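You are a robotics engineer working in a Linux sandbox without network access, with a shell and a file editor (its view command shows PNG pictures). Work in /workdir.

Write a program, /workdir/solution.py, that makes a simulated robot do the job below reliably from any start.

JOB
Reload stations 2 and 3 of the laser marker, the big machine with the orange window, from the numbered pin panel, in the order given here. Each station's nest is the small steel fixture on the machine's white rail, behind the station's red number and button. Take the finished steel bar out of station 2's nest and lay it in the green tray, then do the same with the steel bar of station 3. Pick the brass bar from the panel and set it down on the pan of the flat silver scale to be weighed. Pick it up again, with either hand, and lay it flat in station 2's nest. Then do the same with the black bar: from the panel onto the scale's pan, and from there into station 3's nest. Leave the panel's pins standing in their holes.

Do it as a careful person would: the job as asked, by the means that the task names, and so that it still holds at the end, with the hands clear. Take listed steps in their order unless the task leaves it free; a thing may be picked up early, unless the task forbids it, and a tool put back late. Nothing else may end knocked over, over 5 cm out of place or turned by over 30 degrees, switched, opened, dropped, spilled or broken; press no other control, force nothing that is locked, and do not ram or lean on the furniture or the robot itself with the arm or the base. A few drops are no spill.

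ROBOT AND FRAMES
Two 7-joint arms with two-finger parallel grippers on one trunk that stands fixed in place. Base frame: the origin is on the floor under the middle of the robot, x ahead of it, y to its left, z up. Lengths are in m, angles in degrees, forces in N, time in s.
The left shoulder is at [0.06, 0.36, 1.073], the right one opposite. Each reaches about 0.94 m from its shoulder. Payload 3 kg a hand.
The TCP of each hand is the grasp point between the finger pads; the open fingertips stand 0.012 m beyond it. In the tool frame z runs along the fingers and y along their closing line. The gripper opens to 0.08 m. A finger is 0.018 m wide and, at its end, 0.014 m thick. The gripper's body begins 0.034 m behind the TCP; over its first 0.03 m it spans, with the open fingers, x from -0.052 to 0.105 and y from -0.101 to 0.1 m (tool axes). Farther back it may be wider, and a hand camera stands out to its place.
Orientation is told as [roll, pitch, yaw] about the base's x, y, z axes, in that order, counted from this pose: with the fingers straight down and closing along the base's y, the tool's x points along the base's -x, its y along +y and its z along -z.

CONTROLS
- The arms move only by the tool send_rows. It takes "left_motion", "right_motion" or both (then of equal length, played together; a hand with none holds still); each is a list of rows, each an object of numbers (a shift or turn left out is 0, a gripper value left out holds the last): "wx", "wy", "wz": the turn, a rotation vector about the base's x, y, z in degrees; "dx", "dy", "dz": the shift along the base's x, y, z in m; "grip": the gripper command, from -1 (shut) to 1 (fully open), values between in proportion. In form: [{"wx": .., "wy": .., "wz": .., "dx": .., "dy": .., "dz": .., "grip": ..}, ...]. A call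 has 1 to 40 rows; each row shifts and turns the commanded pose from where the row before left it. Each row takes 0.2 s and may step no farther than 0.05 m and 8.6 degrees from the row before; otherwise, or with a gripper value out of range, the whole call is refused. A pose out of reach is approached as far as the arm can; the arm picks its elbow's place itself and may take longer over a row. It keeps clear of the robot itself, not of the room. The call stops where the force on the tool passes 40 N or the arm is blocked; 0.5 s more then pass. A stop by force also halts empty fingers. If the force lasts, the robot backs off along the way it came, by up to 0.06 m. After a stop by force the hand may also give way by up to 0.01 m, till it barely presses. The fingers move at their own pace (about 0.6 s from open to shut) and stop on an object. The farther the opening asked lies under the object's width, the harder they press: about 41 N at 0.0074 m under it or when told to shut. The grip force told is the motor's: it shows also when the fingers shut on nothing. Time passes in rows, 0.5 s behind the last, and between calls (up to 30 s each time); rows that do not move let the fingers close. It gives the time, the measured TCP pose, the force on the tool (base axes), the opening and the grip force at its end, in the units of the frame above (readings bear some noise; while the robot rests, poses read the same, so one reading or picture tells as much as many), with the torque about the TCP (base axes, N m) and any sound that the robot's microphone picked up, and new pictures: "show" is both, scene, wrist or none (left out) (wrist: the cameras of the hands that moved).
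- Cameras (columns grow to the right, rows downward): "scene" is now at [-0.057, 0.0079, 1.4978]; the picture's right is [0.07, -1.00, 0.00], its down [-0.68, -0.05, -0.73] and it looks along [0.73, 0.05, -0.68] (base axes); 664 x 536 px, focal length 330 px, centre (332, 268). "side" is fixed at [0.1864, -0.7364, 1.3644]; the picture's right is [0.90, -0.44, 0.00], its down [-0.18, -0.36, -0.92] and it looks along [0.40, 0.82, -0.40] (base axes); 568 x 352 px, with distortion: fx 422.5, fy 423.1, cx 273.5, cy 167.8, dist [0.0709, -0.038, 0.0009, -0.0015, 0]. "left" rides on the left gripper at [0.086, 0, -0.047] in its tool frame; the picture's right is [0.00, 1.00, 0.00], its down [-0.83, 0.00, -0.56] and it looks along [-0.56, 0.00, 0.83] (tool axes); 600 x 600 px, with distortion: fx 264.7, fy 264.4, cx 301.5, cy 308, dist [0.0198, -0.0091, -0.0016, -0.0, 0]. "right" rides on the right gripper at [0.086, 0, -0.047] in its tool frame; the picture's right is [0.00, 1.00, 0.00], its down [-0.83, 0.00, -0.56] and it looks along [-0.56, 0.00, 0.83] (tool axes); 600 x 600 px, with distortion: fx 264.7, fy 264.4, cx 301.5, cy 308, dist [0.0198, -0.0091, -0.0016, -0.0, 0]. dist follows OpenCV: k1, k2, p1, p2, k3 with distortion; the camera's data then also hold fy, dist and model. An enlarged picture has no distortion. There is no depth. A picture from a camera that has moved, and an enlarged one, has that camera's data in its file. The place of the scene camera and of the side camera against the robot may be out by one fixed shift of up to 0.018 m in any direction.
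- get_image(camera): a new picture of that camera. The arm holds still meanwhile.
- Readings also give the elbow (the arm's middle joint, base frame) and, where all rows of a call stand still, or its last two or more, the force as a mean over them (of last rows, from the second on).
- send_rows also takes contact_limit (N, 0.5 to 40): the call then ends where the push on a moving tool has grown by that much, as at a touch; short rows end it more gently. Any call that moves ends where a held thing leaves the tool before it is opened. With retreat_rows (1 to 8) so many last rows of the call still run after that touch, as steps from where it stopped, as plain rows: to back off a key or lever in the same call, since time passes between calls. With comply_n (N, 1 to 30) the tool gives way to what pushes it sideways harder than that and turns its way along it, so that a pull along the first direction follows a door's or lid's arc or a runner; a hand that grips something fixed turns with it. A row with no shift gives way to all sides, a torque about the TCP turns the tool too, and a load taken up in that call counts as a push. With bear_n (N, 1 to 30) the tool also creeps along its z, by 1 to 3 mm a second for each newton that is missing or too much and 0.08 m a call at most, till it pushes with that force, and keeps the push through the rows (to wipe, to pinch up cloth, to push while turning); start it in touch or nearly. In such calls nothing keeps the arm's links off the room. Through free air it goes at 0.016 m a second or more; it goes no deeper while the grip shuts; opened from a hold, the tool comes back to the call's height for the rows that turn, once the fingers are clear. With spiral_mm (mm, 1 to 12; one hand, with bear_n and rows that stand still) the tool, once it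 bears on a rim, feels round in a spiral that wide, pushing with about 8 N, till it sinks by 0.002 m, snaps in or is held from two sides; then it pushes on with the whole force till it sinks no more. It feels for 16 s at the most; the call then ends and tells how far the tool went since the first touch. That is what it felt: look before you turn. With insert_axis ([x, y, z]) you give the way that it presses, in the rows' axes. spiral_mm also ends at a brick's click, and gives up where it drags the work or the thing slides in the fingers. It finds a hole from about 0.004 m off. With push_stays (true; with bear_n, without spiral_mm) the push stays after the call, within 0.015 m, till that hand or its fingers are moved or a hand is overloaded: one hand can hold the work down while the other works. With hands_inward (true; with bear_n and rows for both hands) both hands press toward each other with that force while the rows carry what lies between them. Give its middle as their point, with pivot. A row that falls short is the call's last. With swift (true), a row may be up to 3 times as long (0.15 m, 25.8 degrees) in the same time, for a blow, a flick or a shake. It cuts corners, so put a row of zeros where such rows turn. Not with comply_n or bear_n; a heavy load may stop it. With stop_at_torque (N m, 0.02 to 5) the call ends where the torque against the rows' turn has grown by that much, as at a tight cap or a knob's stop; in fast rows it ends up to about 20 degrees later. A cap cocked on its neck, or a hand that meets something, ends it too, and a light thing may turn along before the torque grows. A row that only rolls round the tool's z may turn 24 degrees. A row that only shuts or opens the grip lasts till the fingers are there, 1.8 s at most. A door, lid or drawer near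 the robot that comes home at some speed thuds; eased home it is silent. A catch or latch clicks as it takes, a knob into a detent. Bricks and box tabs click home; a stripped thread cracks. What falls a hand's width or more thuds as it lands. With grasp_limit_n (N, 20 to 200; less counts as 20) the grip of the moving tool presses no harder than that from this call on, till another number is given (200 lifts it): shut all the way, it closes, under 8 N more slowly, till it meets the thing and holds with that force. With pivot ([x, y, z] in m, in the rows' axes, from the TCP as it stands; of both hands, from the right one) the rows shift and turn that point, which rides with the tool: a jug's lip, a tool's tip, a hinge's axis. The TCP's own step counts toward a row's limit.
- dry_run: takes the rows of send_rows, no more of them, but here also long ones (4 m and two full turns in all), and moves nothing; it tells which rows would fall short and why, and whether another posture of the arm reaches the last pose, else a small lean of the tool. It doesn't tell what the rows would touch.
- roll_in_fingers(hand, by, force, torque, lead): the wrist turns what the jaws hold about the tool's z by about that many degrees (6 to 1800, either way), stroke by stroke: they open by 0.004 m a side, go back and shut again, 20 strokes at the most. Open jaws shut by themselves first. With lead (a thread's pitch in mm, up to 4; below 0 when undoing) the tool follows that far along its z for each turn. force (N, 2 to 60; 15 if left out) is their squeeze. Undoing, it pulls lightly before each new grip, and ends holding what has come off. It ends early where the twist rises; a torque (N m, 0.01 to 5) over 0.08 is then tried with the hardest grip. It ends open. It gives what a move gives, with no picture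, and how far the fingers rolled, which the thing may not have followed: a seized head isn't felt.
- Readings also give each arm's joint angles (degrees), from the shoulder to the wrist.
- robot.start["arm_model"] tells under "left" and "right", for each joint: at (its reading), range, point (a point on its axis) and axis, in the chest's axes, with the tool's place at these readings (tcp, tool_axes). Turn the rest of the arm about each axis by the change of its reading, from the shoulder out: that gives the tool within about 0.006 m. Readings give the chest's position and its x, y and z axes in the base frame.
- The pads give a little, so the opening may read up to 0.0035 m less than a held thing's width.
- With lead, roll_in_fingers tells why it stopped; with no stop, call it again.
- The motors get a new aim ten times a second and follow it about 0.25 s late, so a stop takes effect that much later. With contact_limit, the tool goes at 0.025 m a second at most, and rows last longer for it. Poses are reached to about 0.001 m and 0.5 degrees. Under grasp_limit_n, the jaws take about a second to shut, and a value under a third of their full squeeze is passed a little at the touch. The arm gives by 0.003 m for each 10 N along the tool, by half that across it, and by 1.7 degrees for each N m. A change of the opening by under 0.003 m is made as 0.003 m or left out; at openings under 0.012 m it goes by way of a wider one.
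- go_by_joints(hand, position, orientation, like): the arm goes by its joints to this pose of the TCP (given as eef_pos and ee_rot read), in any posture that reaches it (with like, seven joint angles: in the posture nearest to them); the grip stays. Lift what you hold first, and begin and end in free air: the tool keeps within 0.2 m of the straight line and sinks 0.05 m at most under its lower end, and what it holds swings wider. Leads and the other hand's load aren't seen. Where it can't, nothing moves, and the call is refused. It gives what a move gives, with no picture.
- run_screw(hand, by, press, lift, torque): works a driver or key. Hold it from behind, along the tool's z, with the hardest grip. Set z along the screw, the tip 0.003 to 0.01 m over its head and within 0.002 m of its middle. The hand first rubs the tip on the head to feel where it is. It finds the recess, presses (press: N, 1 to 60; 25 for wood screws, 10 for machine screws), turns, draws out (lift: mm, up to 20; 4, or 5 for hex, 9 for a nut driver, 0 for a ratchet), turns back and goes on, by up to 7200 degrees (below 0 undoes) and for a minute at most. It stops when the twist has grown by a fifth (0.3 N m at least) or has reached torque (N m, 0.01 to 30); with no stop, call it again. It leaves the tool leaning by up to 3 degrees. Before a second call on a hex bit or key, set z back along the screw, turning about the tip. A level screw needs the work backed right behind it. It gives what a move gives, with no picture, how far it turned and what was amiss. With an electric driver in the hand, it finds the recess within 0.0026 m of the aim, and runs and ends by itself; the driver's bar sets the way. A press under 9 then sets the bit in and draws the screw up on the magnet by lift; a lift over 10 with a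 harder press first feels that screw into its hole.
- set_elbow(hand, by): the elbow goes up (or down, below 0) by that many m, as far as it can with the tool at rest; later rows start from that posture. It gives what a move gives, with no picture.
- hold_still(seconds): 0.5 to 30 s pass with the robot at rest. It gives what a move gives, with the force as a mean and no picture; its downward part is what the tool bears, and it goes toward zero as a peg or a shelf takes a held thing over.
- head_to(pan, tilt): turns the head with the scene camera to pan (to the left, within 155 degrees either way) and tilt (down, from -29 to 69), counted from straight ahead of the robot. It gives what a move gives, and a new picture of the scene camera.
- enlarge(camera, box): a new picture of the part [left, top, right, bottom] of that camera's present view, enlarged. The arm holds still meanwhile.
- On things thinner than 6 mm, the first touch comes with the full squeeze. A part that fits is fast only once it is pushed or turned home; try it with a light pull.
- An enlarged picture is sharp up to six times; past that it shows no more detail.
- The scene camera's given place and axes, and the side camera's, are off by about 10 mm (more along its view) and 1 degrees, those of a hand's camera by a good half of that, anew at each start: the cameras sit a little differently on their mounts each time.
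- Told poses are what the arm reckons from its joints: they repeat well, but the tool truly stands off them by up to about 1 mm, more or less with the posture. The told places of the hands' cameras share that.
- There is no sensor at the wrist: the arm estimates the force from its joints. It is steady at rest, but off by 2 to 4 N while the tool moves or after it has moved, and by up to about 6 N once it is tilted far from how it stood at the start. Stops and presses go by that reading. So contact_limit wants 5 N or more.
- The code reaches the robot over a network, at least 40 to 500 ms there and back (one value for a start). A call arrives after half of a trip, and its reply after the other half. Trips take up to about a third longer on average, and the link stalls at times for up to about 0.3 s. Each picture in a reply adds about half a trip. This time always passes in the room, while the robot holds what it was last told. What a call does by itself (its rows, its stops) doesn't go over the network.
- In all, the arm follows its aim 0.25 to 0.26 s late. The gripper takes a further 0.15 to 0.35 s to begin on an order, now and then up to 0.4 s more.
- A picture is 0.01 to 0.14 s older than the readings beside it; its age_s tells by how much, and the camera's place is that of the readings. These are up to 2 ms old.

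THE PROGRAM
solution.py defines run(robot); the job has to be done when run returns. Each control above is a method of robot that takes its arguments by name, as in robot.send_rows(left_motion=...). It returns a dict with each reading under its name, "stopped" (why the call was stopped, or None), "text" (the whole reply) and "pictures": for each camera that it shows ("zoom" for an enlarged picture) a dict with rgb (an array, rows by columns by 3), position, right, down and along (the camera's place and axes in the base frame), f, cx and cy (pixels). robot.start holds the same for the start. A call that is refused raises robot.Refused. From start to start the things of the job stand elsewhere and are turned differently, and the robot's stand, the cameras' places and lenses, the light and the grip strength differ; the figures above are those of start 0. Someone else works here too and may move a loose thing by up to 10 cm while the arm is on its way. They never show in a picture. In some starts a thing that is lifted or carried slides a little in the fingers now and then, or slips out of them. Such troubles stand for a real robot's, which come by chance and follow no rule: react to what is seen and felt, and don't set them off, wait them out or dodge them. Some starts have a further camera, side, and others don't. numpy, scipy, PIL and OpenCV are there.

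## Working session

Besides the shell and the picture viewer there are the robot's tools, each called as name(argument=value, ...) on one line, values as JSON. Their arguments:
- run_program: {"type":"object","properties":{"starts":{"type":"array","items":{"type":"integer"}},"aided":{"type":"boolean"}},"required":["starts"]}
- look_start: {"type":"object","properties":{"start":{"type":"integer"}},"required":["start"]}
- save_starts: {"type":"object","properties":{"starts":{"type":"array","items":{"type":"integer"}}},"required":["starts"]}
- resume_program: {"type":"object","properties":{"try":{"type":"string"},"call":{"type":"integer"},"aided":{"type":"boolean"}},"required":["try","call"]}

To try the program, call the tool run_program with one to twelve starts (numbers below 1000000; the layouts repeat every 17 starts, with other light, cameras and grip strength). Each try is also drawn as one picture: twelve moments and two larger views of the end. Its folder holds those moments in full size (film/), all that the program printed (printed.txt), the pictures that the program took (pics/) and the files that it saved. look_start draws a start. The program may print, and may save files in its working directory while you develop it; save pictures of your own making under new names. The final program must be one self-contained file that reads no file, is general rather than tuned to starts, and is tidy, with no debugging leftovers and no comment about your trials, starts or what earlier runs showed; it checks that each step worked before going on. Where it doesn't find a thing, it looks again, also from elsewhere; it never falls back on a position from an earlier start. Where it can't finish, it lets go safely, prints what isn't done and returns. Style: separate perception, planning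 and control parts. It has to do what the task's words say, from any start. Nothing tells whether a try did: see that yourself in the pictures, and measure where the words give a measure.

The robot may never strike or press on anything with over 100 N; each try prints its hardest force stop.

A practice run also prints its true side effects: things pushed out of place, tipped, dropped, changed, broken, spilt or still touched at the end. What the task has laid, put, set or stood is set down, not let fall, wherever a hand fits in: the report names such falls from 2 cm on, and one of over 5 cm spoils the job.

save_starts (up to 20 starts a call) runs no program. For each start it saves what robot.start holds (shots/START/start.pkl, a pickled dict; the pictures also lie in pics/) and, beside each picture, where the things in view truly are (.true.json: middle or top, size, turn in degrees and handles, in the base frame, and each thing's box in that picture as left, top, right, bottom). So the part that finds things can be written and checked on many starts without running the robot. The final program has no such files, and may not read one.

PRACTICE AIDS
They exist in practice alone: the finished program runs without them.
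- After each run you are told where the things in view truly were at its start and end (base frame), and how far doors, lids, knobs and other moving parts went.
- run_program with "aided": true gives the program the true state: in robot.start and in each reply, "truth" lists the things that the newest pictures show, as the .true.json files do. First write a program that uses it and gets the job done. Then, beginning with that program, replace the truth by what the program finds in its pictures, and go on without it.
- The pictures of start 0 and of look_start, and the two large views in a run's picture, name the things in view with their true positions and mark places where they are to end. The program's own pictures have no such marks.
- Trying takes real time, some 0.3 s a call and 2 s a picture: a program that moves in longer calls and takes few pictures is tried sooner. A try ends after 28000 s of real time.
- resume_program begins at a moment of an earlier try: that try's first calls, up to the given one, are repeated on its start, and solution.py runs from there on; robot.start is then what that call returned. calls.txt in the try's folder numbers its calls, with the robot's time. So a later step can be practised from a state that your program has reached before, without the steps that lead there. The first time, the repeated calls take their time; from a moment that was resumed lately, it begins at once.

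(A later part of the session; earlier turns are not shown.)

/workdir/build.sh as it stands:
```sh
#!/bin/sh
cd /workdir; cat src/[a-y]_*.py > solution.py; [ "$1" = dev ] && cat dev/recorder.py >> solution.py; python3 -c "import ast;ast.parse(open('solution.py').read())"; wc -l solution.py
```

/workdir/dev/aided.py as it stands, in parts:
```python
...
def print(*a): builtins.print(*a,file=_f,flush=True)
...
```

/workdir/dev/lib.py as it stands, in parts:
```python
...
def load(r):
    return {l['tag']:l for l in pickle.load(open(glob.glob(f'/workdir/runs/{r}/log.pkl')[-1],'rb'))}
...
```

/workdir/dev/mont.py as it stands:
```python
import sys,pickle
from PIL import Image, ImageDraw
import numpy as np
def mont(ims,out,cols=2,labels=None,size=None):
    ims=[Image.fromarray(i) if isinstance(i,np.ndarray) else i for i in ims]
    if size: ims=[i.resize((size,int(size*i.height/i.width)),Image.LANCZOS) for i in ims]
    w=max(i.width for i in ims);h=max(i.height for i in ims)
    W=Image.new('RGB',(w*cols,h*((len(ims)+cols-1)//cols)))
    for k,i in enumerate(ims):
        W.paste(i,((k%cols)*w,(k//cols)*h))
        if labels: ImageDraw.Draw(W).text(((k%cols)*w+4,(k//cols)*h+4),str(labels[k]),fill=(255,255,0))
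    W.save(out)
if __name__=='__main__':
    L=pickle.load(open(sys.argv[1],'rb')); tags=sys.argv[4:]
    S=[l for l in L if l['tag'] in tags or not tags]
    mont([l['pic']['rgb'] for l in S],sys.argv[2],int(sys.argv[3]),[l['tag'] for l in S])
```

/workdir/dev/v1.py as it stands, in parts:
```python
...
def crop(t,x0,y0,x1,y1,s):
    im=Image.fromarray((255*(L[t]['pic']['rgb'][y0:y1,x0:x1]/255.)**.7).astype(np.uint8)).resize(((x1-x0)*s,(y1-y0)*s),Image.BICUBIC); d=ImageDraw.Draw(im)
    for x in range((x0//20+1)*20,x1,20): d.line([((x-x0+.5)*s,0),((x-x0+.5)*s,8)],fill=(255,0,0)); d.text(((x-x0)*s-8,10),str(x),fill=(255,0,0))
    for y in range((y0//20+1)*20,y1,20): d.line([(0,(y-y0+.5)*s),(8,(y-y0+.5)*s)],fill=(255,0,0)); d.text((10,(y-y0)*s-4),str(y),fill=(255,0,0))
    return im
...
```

View /workdir/pics/weighed.png

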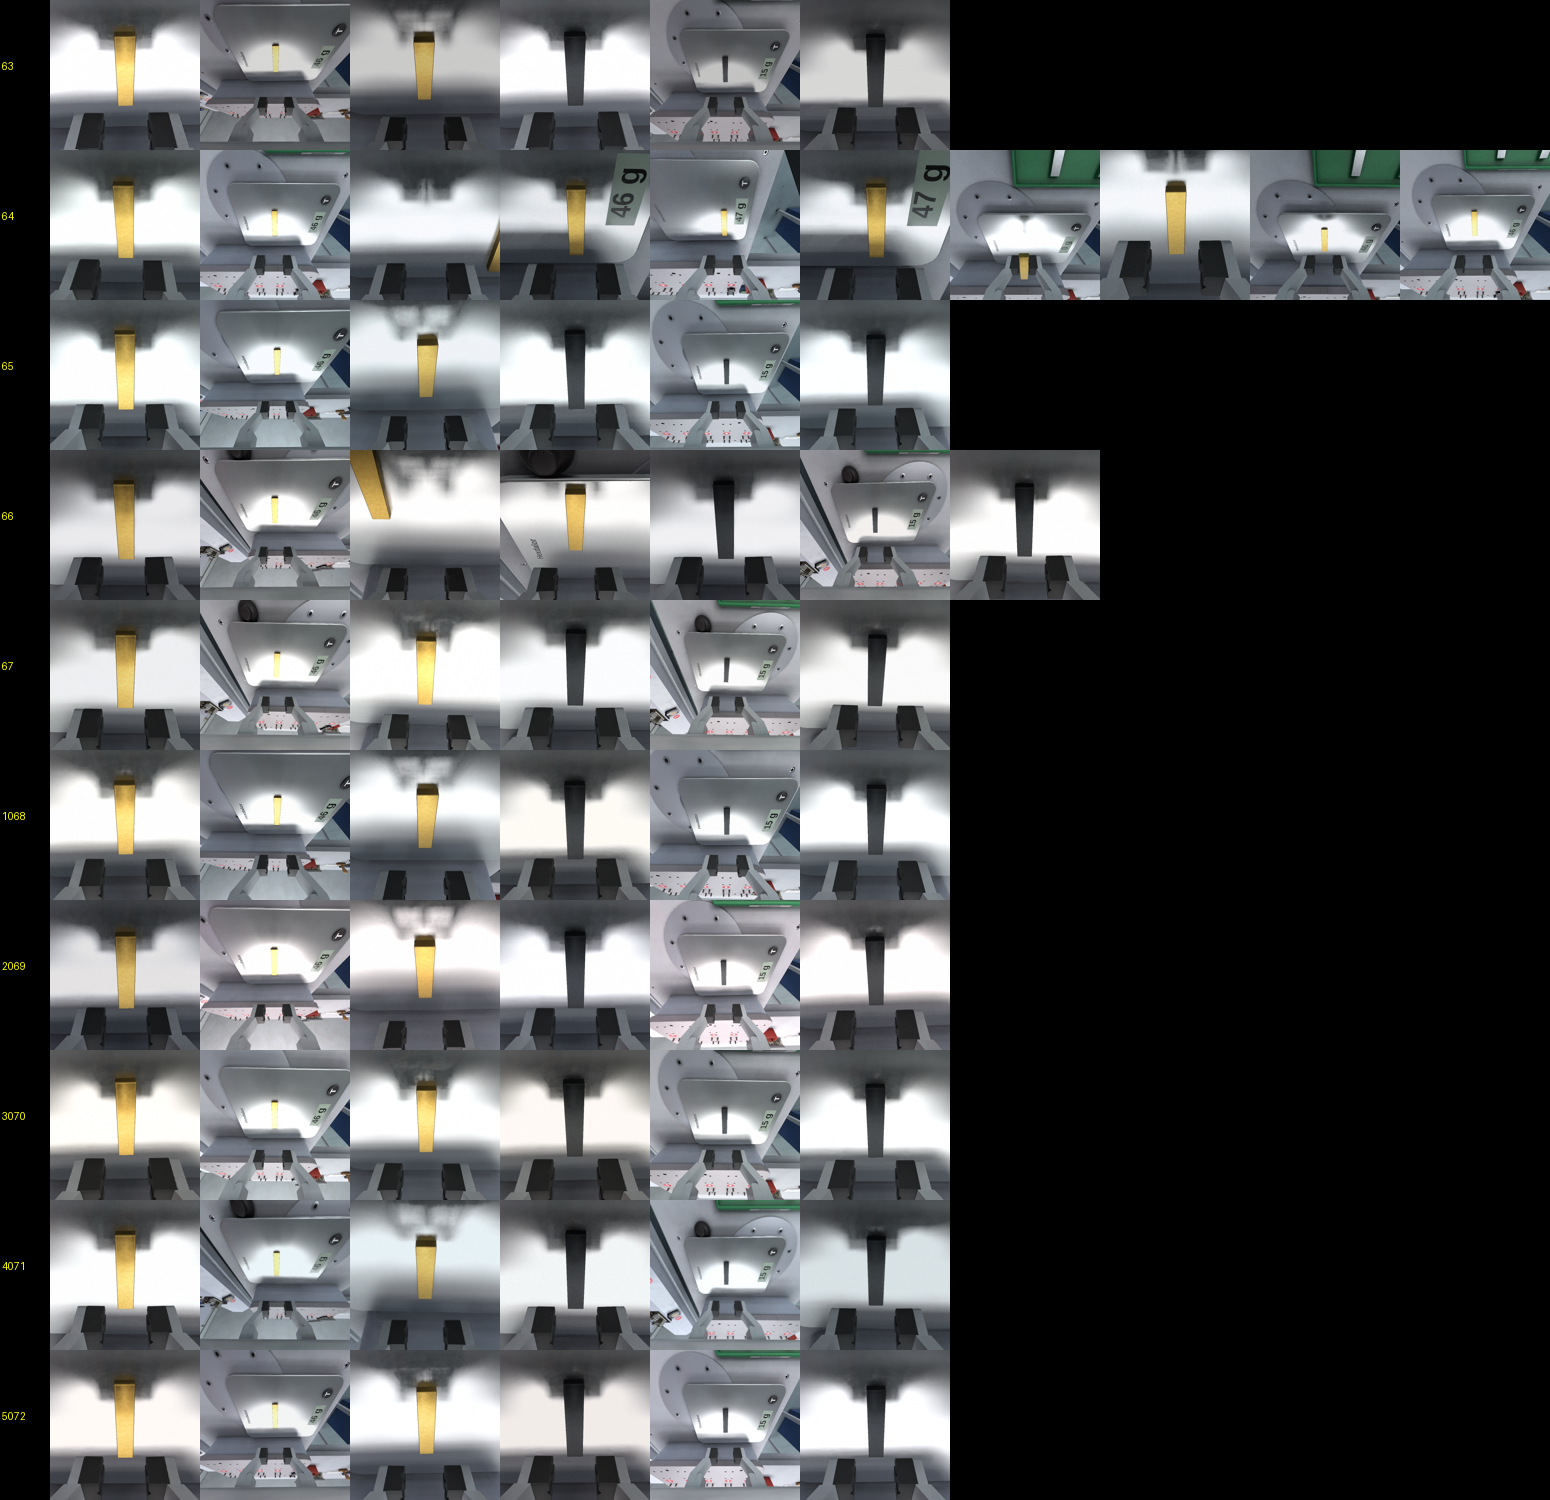

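View /workdir/pics/seq_025_start3070.png

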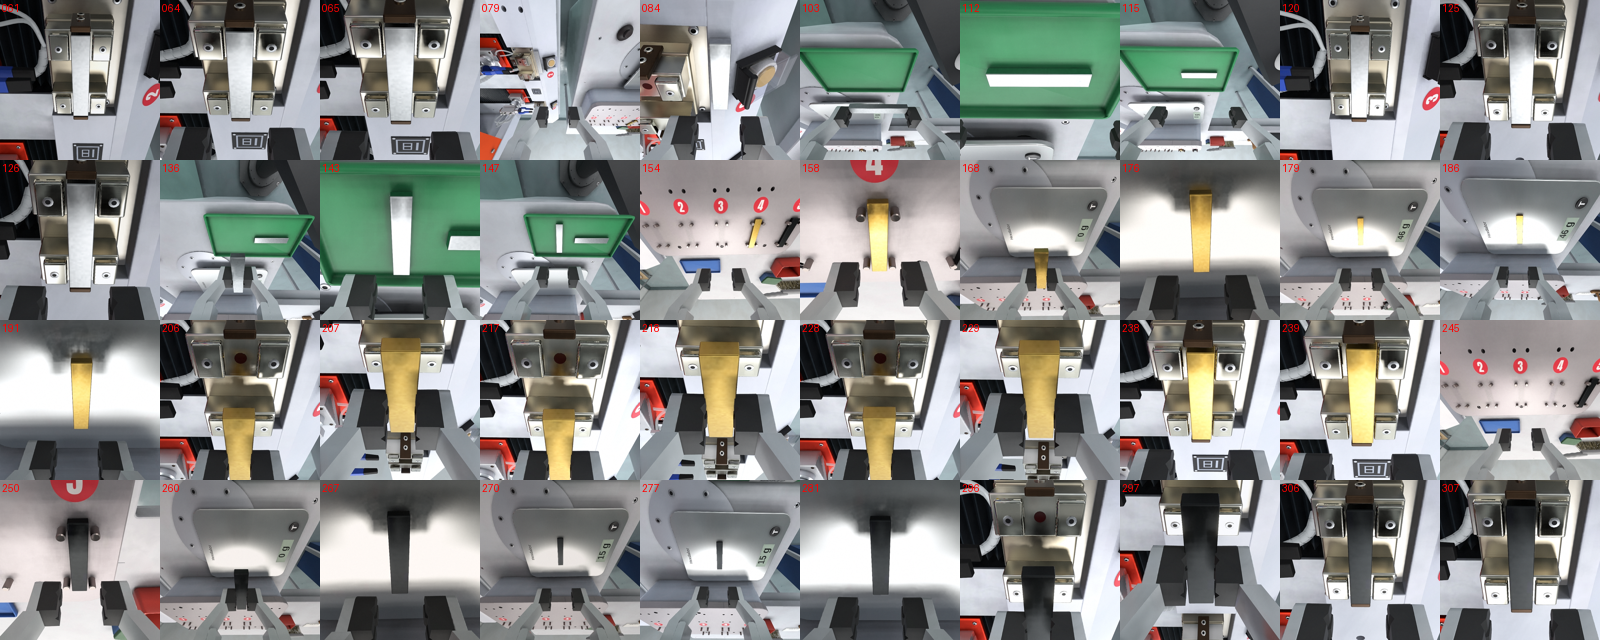

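View /workdir/pics/seq_025_start64.png

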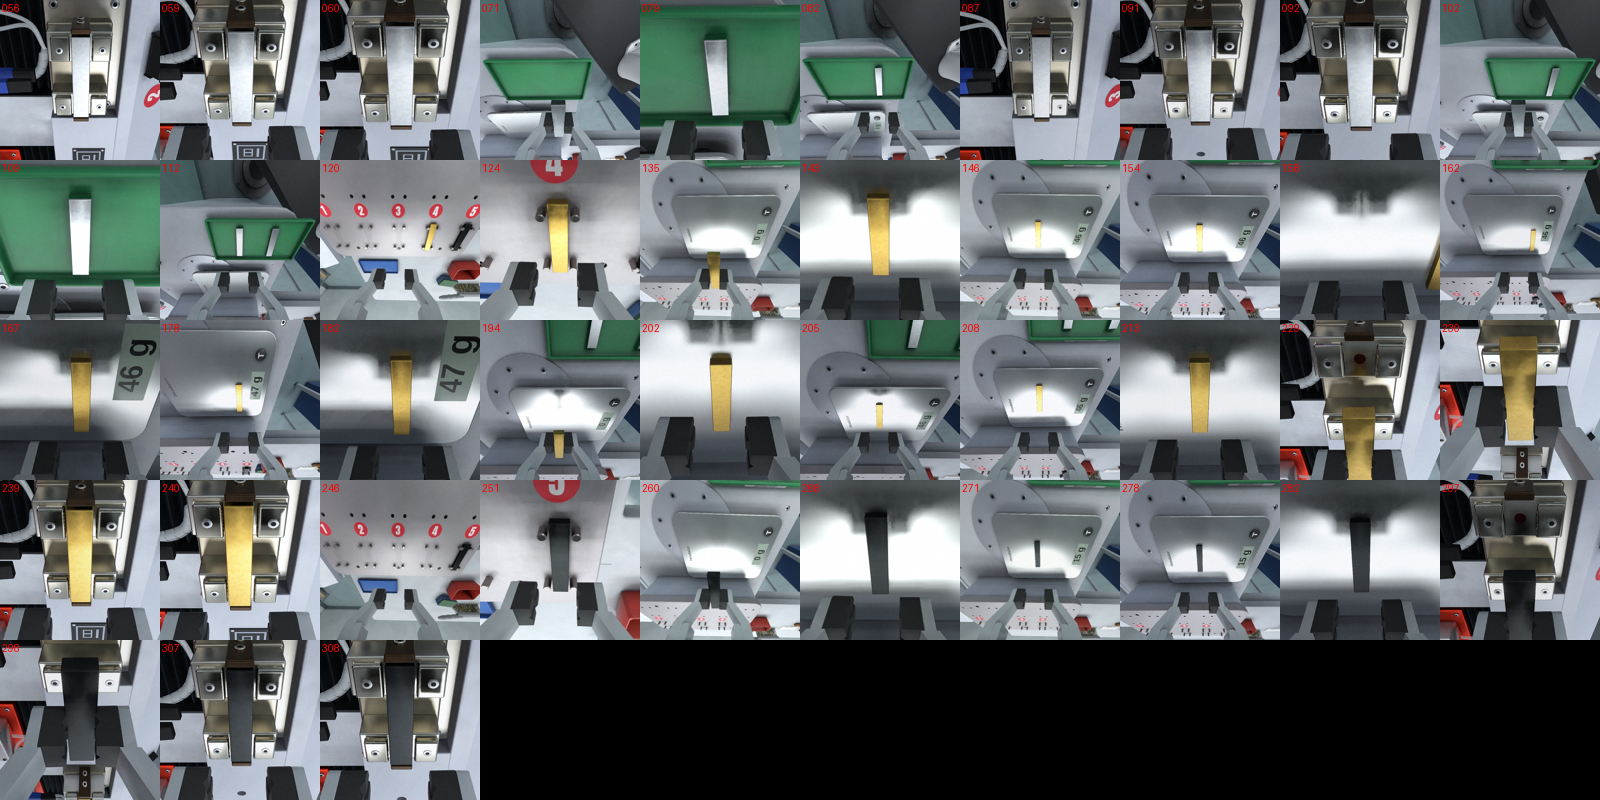

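View /workdir/runs/025_start5072/film.png

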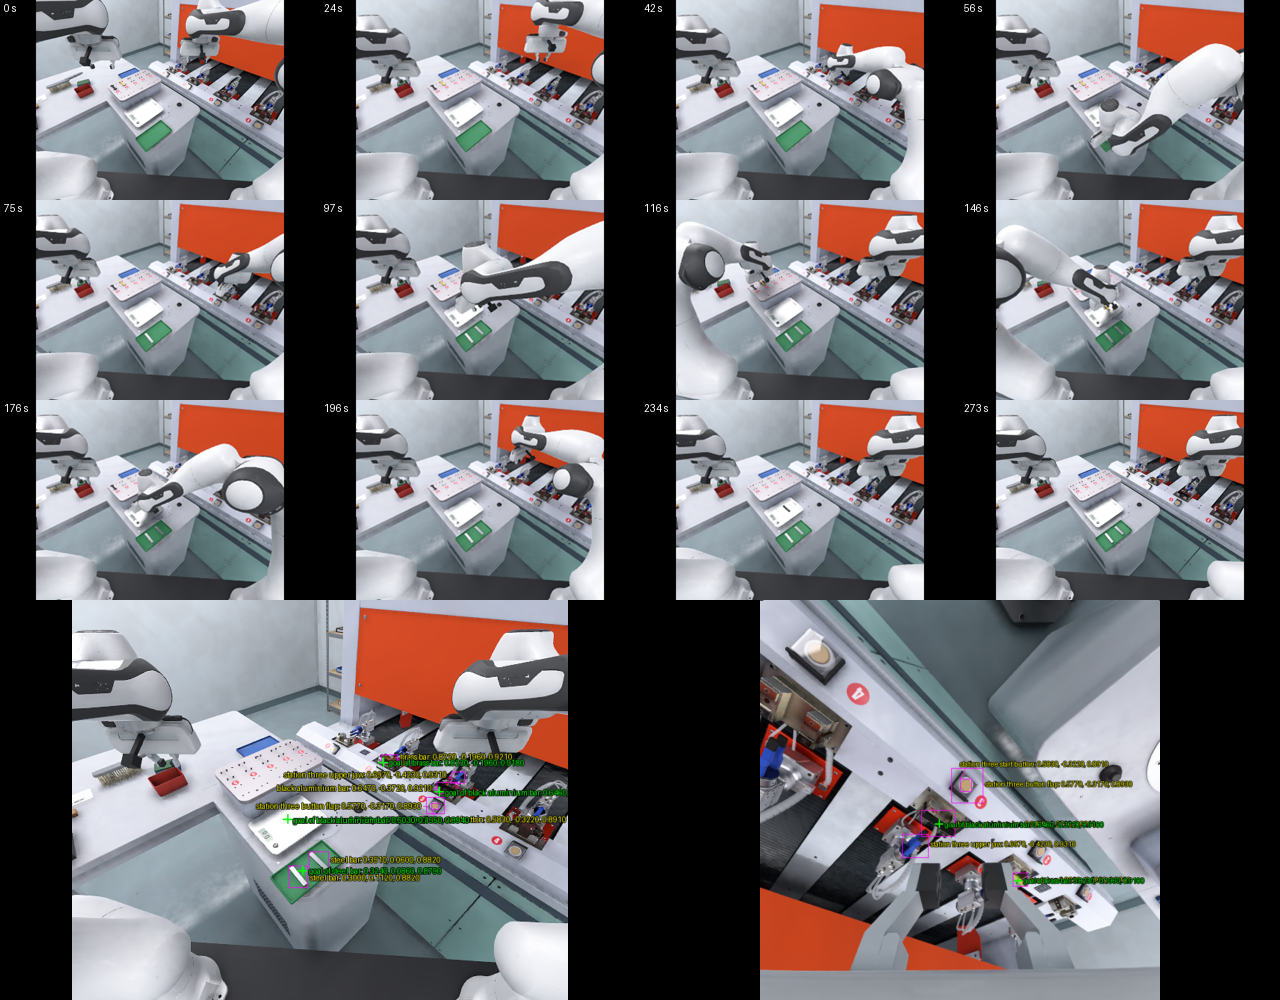

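```bash
cd /workdir; cat > /tmp/cnt.py <<'EOF'
import json,glob,os
from PIL import Image,ImageDraw
odd=[]
for run in sorted(glob.glob('runs/023_*')+glob.glob('runs/025_*')):
    fs=[f for f in sorted(glob.glob(f'{run}/pics/*_zoom.png')) if json.load(open(f[:-3]+'json'))['position'][2]<1.17]
    print(run,len(fs))
    if len(fs)!=34 and not any(k in run for k in('start53','start60','start3070','start64')): odd.append((run,fs))
S=110
rows=sum((len(fs)+14)//15 for _,fs in odd)
W=Image.new('RGB',(S*15,S*rows)); D=ImageDraw.Draw(W); r=0
for run,fs in odd:
    for i,f in enumerate(fs):
        W.paste(Image.open(f).convert('RGB').resize((S,S)),(S*(i%15),S*(r+i//15)))
    D.text((2,S*r+2),run[9:],fill='red'); r+=(len(fs)+14)//15
W.save('pics/odd.png'); print([o[0] for o in odd],W.size)
EOF
python3 /tmp/cnt.py; awk '$1>=130 && $1<=175' runs/025_start64/calls.txt | tr '\n' ';' | sed 's/ s /:/g'; cmp solution.py runs/025_start64/solution.py && echo final-matches
```

```text
runs/023_start51 34
runs/023_start52 36
runs/023_start53 12
runs/023_start54 36
runs/023_start55 36
runs/023_start56 34
runs/023_start57 38
runs/023_start58 34
runs/023_start59 47
runs/023_start60 8
runs/023_start61 36
runs/023_start62 34
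runs/025_start1068 36
runs/025_start2069 34
runs/025_start3070 40
runs/025_start4071 36
runs/025_start5072 36
runs/025_start63 34
runs/025_start64 43
runs/025_start65 34
runs/025_start66 38
runs/025_start67 34
['runs/023_start52', 'runs/023_start54', 'runs/023_start55', 'runs/023_start57', 'runs/023_start59', 'runs/023_start61', 'runs/025_start1068', 'runs/025_start4071', 'runs/025_start5072', 'runs/025_start66'] (1650, 3410)
130 142.3:hold_still;131 142.4:dry_run;132 146.2:send_rows;133 146.2:enlarge;134 147.1:dry_run;135 148.0:send_rows;136 149.6:send_rows;137 149.7:enlarge;138 150.6:dry_run;139 151.6:send_rows;140 152.7:send_rows;141 152.7:enlarge;142 153.7:dry_run;143 154.9:send_rows;144 156.6:send_rows;145 156.6:enlarge;146 157.6:dry_run;147 157.7:dry_run;148 157.8:dry_run;149 159.6:send_rows;150 160.5:send_rows;151 162.7:send_rows;152 162.7:dry_run;153 163.9:send_rows;154 164.7:send_rows;155 164.8:enlarge;156 165.7:dry_run;157 166.6:send_rows;158 168.2:send_rows;159 168.3:enlarge;160 169.2:dry_run;161 169.3:dry_run;162 169.4:dry_run;163 171.6:send_rows;164 172.5:send_rows;165 175.8:send_rows;166 177.0:send_rows;167 177.1:dry_run;168 178.3:send_rows;169 179.5:send_rows;170 179.5:enlarge;171 180.8:send_rows;172 183.3:send_rows;173 186.6:send_rows;174 187.3:send_rows;175 188.5:send_rows;final-matches
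```

```bash
cd /workdir; python3 -c "
from PIL import Image
im=Image.open('pics/odd.png'); im.crop((0,0,1650,1760)).save('pics/odd1.png'); im.crop((0,1760,1650,3410)).save('pics/odd2.png')"
```

```text
(no output)
```

View /workdir/pics/odd1.png

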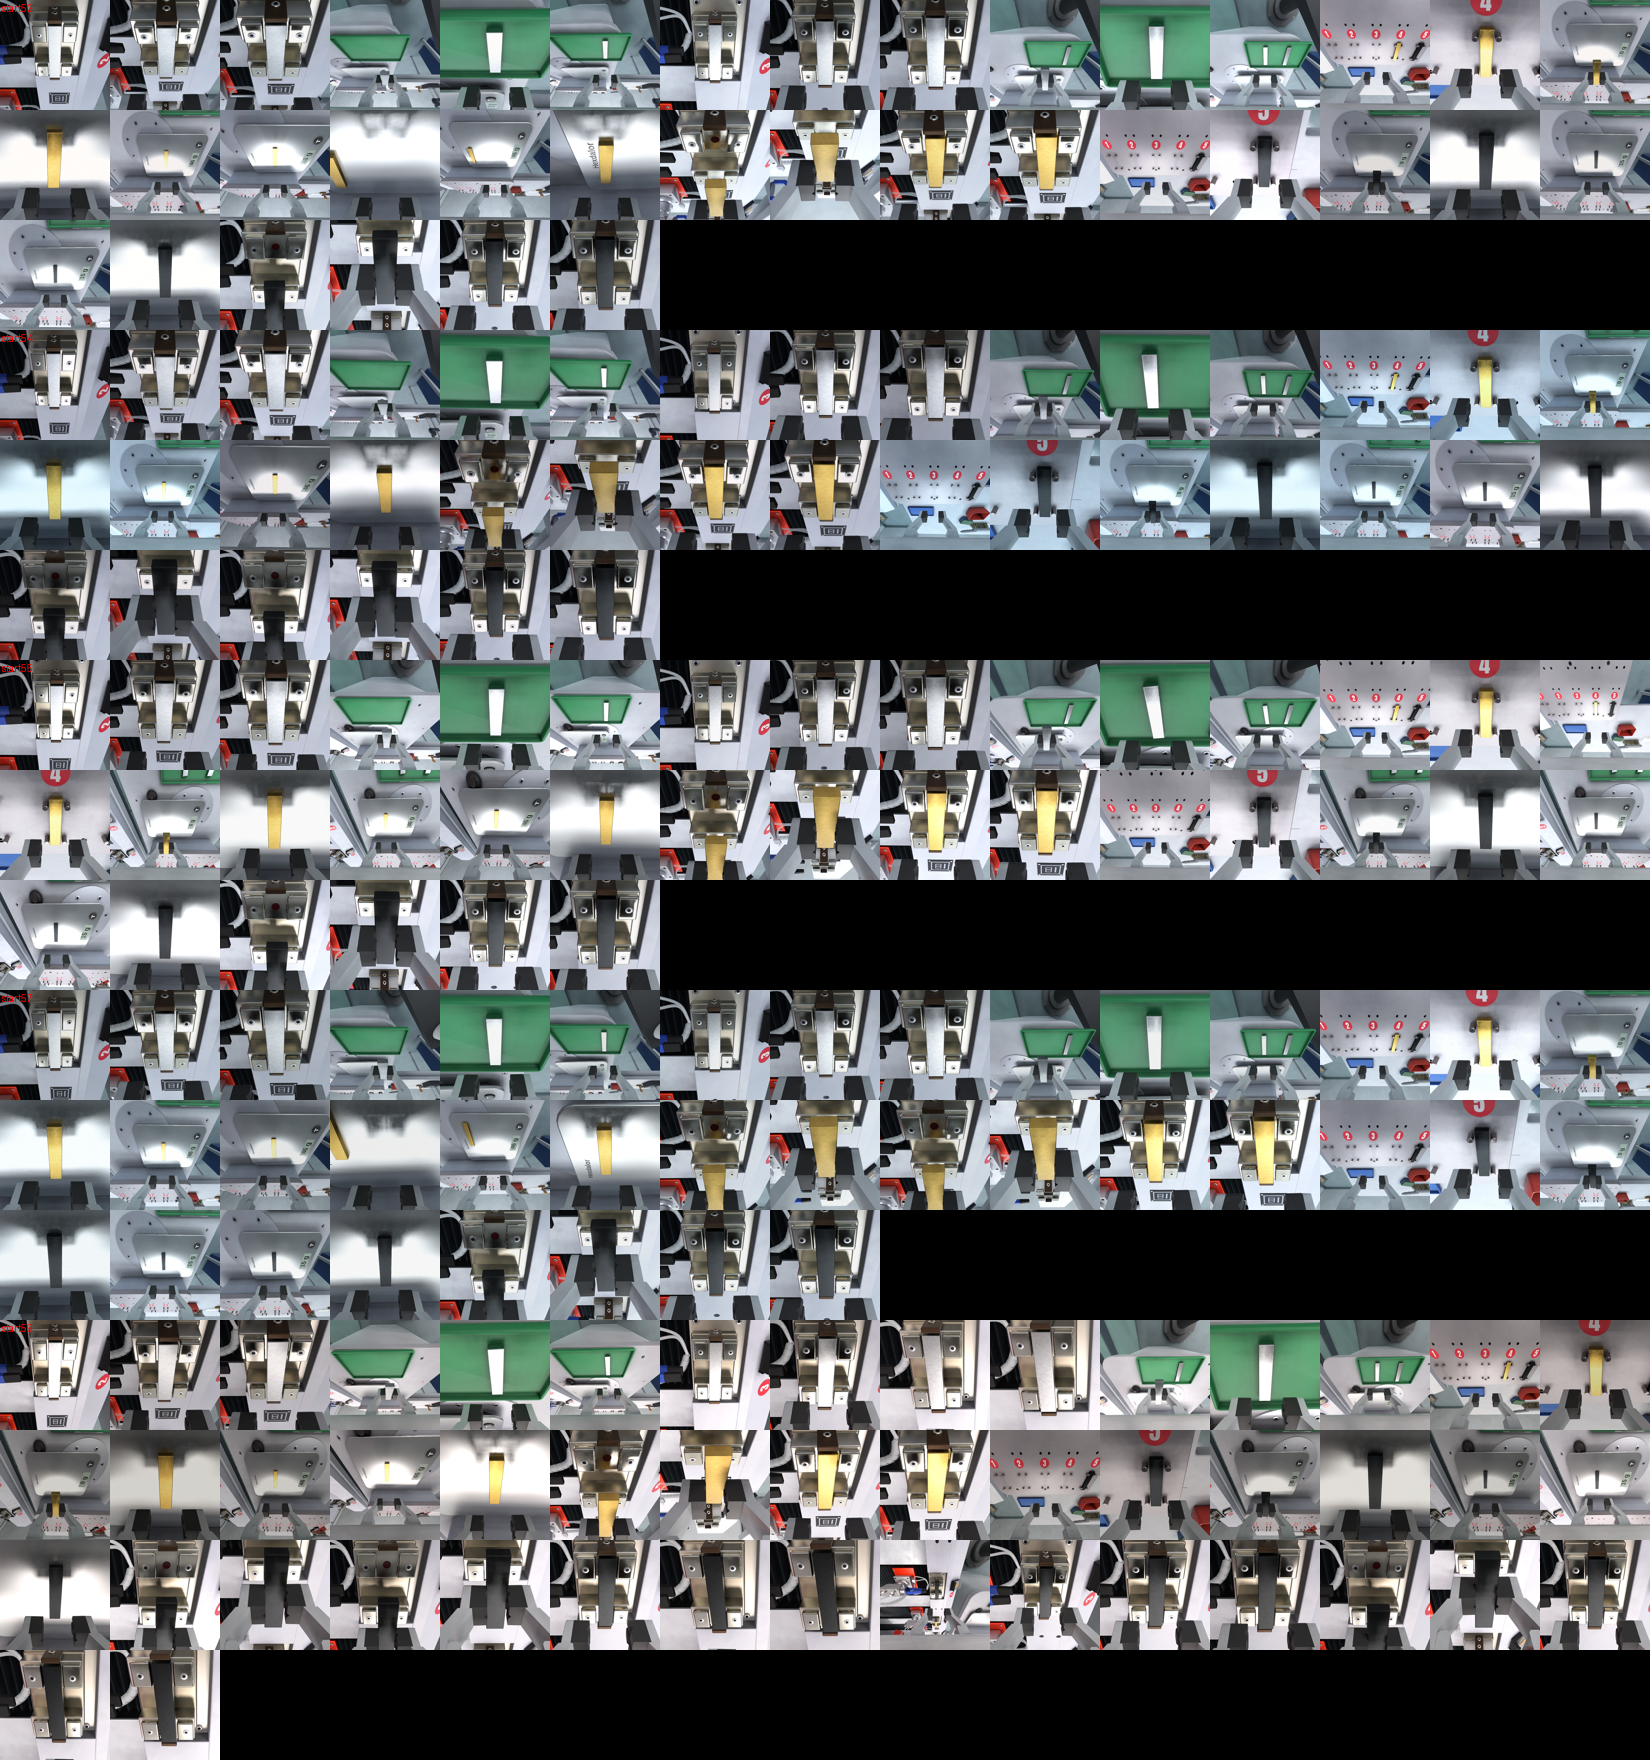

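View /workdir/pics/odd2.png

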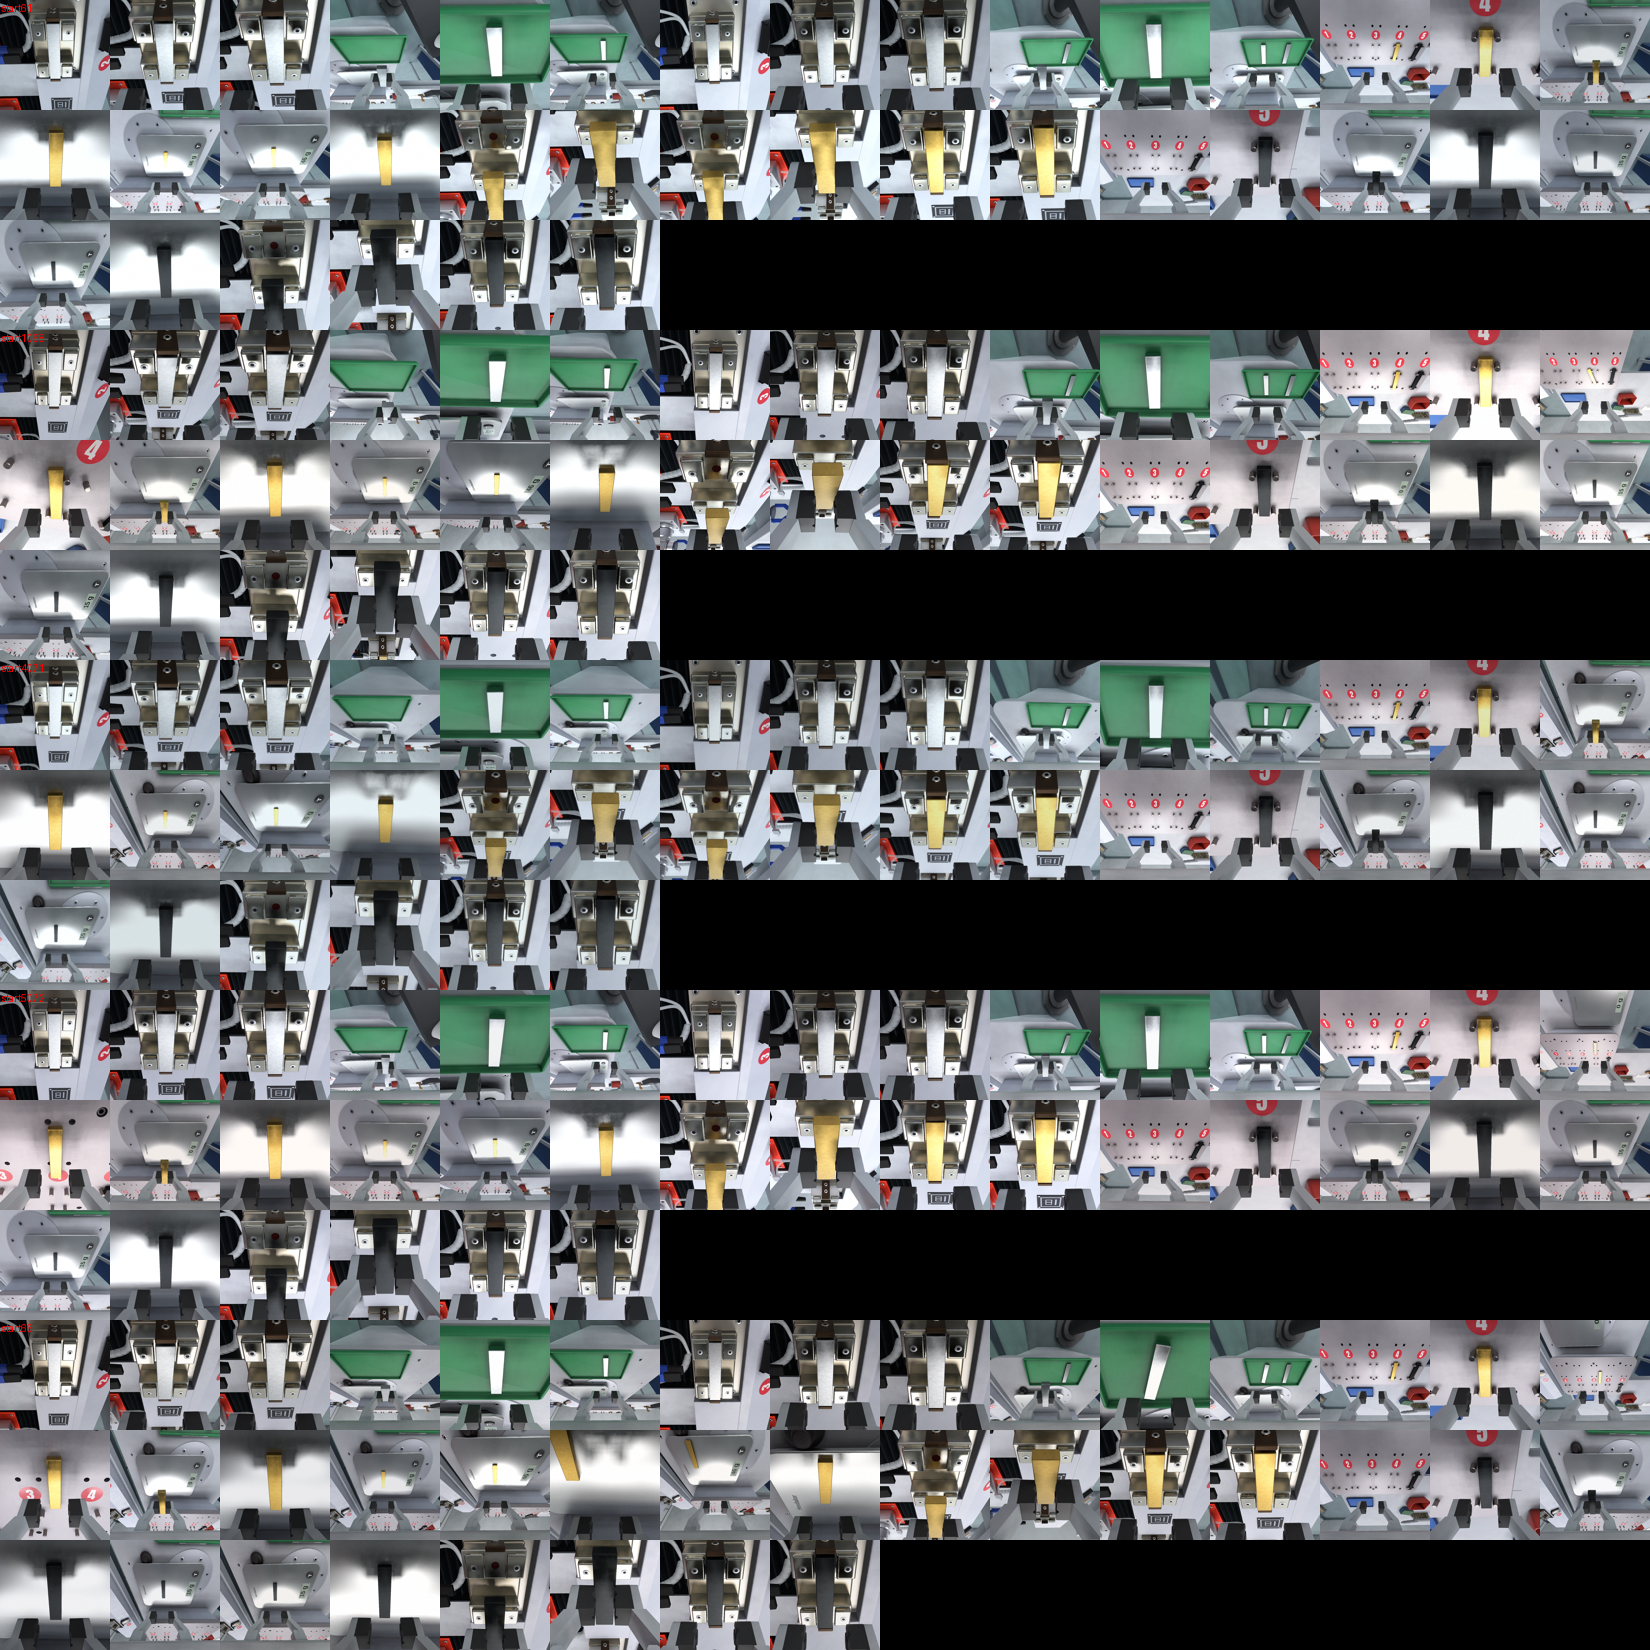

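```bash
cd /workdir; ./build.sh dev; cat dev/lib.py | head -50
```

```text
1466 solution.py
import glob,pickle,sys
import numpy as np, cv2
from PIL import Image
for _f in sorted(glob.glob('/workdir/src/[a-y]_*.py')): exec(compile(open(_f).read(),_f,'exec'))
from mont import mont
np.set_printoptions(precision=2,suppress=True,linewidth=170)
U=np.array([1,1,0])/2**.5; V=np.array([-1,1,0])/2**.5; M=np.stack([U,V,UP],1)
def load(r):
    return {l['tag']:l for l in pickle.load(open(glob.glob(f'/workdir/runs/{r}/log.pkl')[-1],'rb'))}
def tool_of(l): return make_pose(l['p'],l['R'])
def draw(view,outlines,scale=1,crop=None):
    im=cv2.resize(view.raw,None,fx=scale,fy=scale,interpolation=cv2.INTER_CUBIC)
    for o in outlines:
        idx,n,g=view.match(o); px=(view.project(o.points[idx])+.5)*scale-.5
        for p,e in zip(px,g):
            cv2.circle(im,(int(p[0]*16),int(p[1]*16)),16,(0,255,0) if abs(e)<1.2 else (255,0,255),-1,cv2.LINE_AA,4)
    if crop: im=im[crop[1]*scale:crop[3]*scale,crop[0]*scale:crop[2]*scale]
    return im
def six(p): return np.r_[p[:3,3]*1e3,Rotation.from_matrix(p[:3,:3]).as_rotvec(degrees=True)]
import os
def mounts(r):
    """calibrated mounts of a logged run (cached per start number)"""
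    n=r.split('start')[1]; f=f'/workdir/dev/mount_{n}.pkl'
    if os.path.exists(f): return pickle.load(open(f,'rb'))
    out={}
    g=glob.glob(f'/workdir/runs/009_start{n}'); L=load(f'009_start{n}' if g else f'007_start{n}')
    for s in ('right','left'):
        ls=[L[f'{s}_g80'],L[f'{s}_g24']] if g else [L[f'{s}_f80'],L.get('s2_pick0_far' if s=='right' else 'braL_pick0_far',L[f'{s}_f80'])]
        out[s]=find_camera_mount([(undist(l['pic']),l['open']) for l in ls],inverse(tool_of(ls[0]))@camera_pose(ls[0]['pic']))
    pickle.dump(out,open(f,'wb')); return out
def undist(pic):
    if 'dist' not in pic: return pic
    K=np.array([[pic['f'],0,pic['cx']-.5],[0,pic['fy'],pic['cy']-.5],[0,0,1]]); K2=K.copy(); K2[1,1]=K[0,0]
    return dict(pic,rgb=cv2.undistort(pic['rgb'],K,np.array(pic['dist'],float),None,K2))
def view_of(l,m,pic=None): return hand_view(undist(l['pic']),tool_of(l),l['open'],m[l['side']],find_colour_cast(undist(l['pic']),l['open'],m[l['side']]))
def rectify(view,pose,ra,rb,res):
    a,b=np.meshgrid(np.arange(ra[0],ra[1],res),np.arange(rb[0],rb[1],res))
    return sample(view.raw,view.project(transform(pose,np.dstack([a,b,0*a])*MM)))
def true(l,name,near=None):
    c=[t for t in l['truth'] if t['name']==name]
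    if not c: return None
    t=min(c,key=lambda t:0 if near is None else distance(t.get('centre',t.get('top')),near))
    return make_pose(t.get('centre',t.get('top')),turn(z=t['yaw']-90))

def views(r):
    L=pickle.load(open(glob.glob(f'/workdir/runs/{r}/views.pkl')[-1],'rb'))
    C={}
    for l in L:
        if l['side'] not in C: C[l['side']]=find_colour_cast(pic_of(l),l['open'],l['mount'])
        l['cast']=C[l['side']]
```

run_program(starts=[59], aided=true)

```text
start 59: the program ran to its end; ended at 263 s after 229 calls; force stops 0; side effects: none; picture: runs/026_start59/film.png
truly, at the start (base frame, m): steel bar middle [0.858, -0.16, 0.921], turned 135.0 degrees; done tray top [0.455, 0.003, 0.879], turned 135.0 degrees; steel bar middle [0.681, -0.337, 0.921], turned 135.0 degrees; brass bar middle [0.722, 0.388, 0.965], turned 135.0 degrees; parts scale pan top [0.635, 0.073, 0.894], turned -134.0 degrees; station two nest top [0.858, -0.16, 0.918], turned 135.0 degrees; black aluminium bar middle [0.672, 0.439, 0.965], turned 135.0 degrees; station three nest top [0.681, -0.337, 0.918], turned 135.0 degrees; station three button flap middle [0.613, -0.282, 0.893], turned to -0.0 degrees (shut 0.0, open 115.0); station three start button middle [0.618, -0.287, 0.891], slid to -0.0 (shut 0.0, open 0.004); station three upper jaw middle [0.732, -0.388, 0.931], slid to -0.0 (shut 0.0, open 0.004); locating pin middle [0.646, 0.428, 0.963], turned 135.0 degrees; locating pin middle [0.661, 0.413, 0.963], turned 135.0 degrees; station three lower jaw middle [0.732, -0.388, 0.911], slid to -0.0 (shut 0.0, open 0.004); locating pin middle [0.696, 0.378, 0.963], turned 135.0 degrees; station two button flap middle [0.79, -0.105,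 0.893], turned to -0.0 degrees (shut 0.0, open 115.0)
truly, at the end (base frame, m): steel bar middle [0.432, 0.029, 0.882], turned 136.0 degrees; done tray top [0.456, 0.003, 0.879], turned 135.0 degrees; steel bar middle [0.482, -0.022, 0.882], turned 136.0 degrees; brass bar middle [0.858, -0.16, 0.921], turned 135.0 degrees; parts scale pan top [0.635, 0.073, 0.894], turned -134.0 degrees; station two nest top [0.858, -0.16, 0.918], turned 135.0 degrees; black aluminium bar middle [0.682, -0.337, 0.921], turned 135.0 degrees; station three nest top [0.681, -0.337, 0.918], turned 135.0 degrees; station three button flap middle [0.613, -0.282, 0.893], turned to -0.0 degrees (shut 0.0, open 115.0); station three start button middle [0.618, -0.287, 0.891], slid to -0.0 (shut 0.0, open 0.004); locating pin middle [0.646, 0.428, 0.963], turned 135.0 degrees; locating pin middle [0.661, 0.413, 0.963], turned 135.0 degrees; station four button flap middle [0.436, -0.459, 0.893], turned to -0.0 degrees (shut 0.0, open 115.0); station four start button middle [0.441, -0.464, 0.891], slid to -0.0 (shut 0.0, open 0.004); locating pin middle [0.683, 0.465, 0.963], turned 135.0 degrees; station three upper jaw middle [0.732, -0.388, 0.931], slid to -0.0 (shut 0.0, open 0.004)
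truly, parts that move: station three button flap turns from 0 (shut) to 115 (open) degrees: -0 at the start, -0 to -0 on the way, -0 at the end; station three start button slides from 0 (shut) to 4 (open) mm: -0 at the start, -0 to -0 on the way, -0 at the end; station three upper jaw slides from 0 (shut) to 4 (open) mm: -0 at the start, -0 to -0 on the way, -0 at the end; station three lower jaw slides from 0 (shut) to 4 (open) mm: -0 at the start, -0 to -0 on the way, -0 at the end; station two button flap turns from 0 (shut) to 115 (open) degrees: -0 at the start, -0 to -0 on the way, -0 at the end; station four button flap turns from 0 (shut) to 115 (open) degrees: -0 at the start, -0 to -0 on the way, -0 at the end; station four start button slides from 0 (shut) to 4 (open) mm: -0 at the start, -0 to -0 on the way, -0 at the end; station two upper jaw slides from 0 (shut) to 4 (open) mm: -0 at the start, -0 to -0 on the way, -0 at the end
```

```bash
cd /workdir; ./build.sh; export OMP_NUM_THREADS=1 OPENBLAS_NUM_THREADS=1; grep -E "find_nest|!|l0.000" runs/026_start59/trace.txt | cut -c1-150; sed -n '50,80p' dev/lib.py
```

```text
1393 solution.py
  30.2  39   - find_nest  = (858.0 -161.0 919.7 h44.9) #19 ERR [-0.7 -0.6 -1.3] -0.1 tilt None 
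  31.9  42    - find_nest  = (858.0 -160.6 920.2 h45.0) #20 ERR [-0.5 -0.4 -0.8] -0.0 tilt None 
  31.9  43    - find_bars  = (858.0 -160.8 920.2 h44.9) s0.66 n291 #21  r0.002 l0.000 ERR [-0.6 -0.5 -0.8] -0.1 tilt 0 
  62.6  65   - find_nest  = (681.0 -337.9 920.2 h45.0) #25 ERR [-0.6 -0.6 -0.8] -0.0 tilt None 
  64.3  68    - find_nest  = None #26  
  65.7  71    - find_nest  = (681.0 -337.8 920.3 h44.9) #27 ERR [-0.6 -0.6 -0.7] -0.1 tilt None 
  65.7  72    - find_bars  = (680.7 -337.6 920.3 h45.0) s0.94 n291 #28  r0.002 l0.000 ERR [-0.6 -0.2 -0.7] -0.0 tilt 0 
 100.5  95    - find_bars  = (721.9 388.0 965.3 h44.9) s0.93 n291 #32  r0.2 l0.000 ERR [-0.   0.1  0.3] -0.1 tilt 0 
 144.1 124    - find_bars  = (635.2 74.5 896.1 h45.4) s0.84 n226 #37  r0.2 l0.000 ERR [-0.3 -0.5 -0.9] -0.6 tilt 1 
 161.7 143    - find_nest  = (858.1 -160.9 920.3 h44.8) #39 ERR [-0.6 -0.7 -0.7] -0.2 tilt None 
 172.3 153    - find_nest  = (858.1 -160.7 920.3 h44.9) #41 ERR [-0.5 -0.5 -0.7] -0.1 tilt None 
 182.7 162    - find_nest  = (858.2 -160.8 920.3 h44.9) #43 ERR [-0.4 -0.7 -0.7] -0.1 tilt None 
 182.7 163    - find_bars  = (857.6 -160.9 920.3 h45.3) s0.80 n226 #44  r0.002 l0.000 ERR [-0.9 -0.4 -0.7] 0.3 tilt 0 
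 190.9 169    - find_bars  = (671.8 439.1 965.3 h45.1) s0.87 n291 #45  r0.2 l0.000 ERR [-0.1  0.2  0.3] 0.1 tilt 0 
 231.3 198    - find_bars  = (634.8 72.7 896.5 h46.0) s0.96 n226 #50  r0.2 l0.000 ERR [-1.  -0.8 -0.5] 0.0 tilt 1 
 249.1 217    - find_nest  = (680.8 -337.5 920.2 h44.9) #52 ERR [-0.5 -0.3 -0.8] -0.1 tilt None 
 258.8 226    - find_nest  = (681.0 -337.6 920.4 h45.0) #54 ERR [-0.4 -0.4 -0.6] -0.0 tilt None 
 258.8 227    - find_bars  = (681.8 -337.1 920.4 h44.7) s0.92 n291 #55  r0.002 l0.000 ERR [-0.3  0.1 -0.6] -0.3 tilt 0 
        l['cast']=C[l['side']]
    return L
def pic_of(l): return dict(rgb=cv2.imdecode(l['png'],1),f=l['f'],cx=l['c'][0],cy=l['c'][1])
def vw(l): return hand_view(pic_of(l),l['tool'],l['open'],l['mount'],l['cast'])
def sheet(ims,path='/workdir/pics/t.png',cols=3,size=None):
    if size: ims=[cv2.resize(i,(size,size),interpolation=cv2.INTER_AREA) for i in ims]
    while len(ims)%cols: ims=ims+[np.zeros_like(ims[0])]
    Image.fromarray(np.vstack([np.hstack(ims[i:i+cols]) for i in range(0,len(ims),cols)])).save(path)

def find_bar(*a,**k): return next(iter(find_bars(*a,**k)),None)
```

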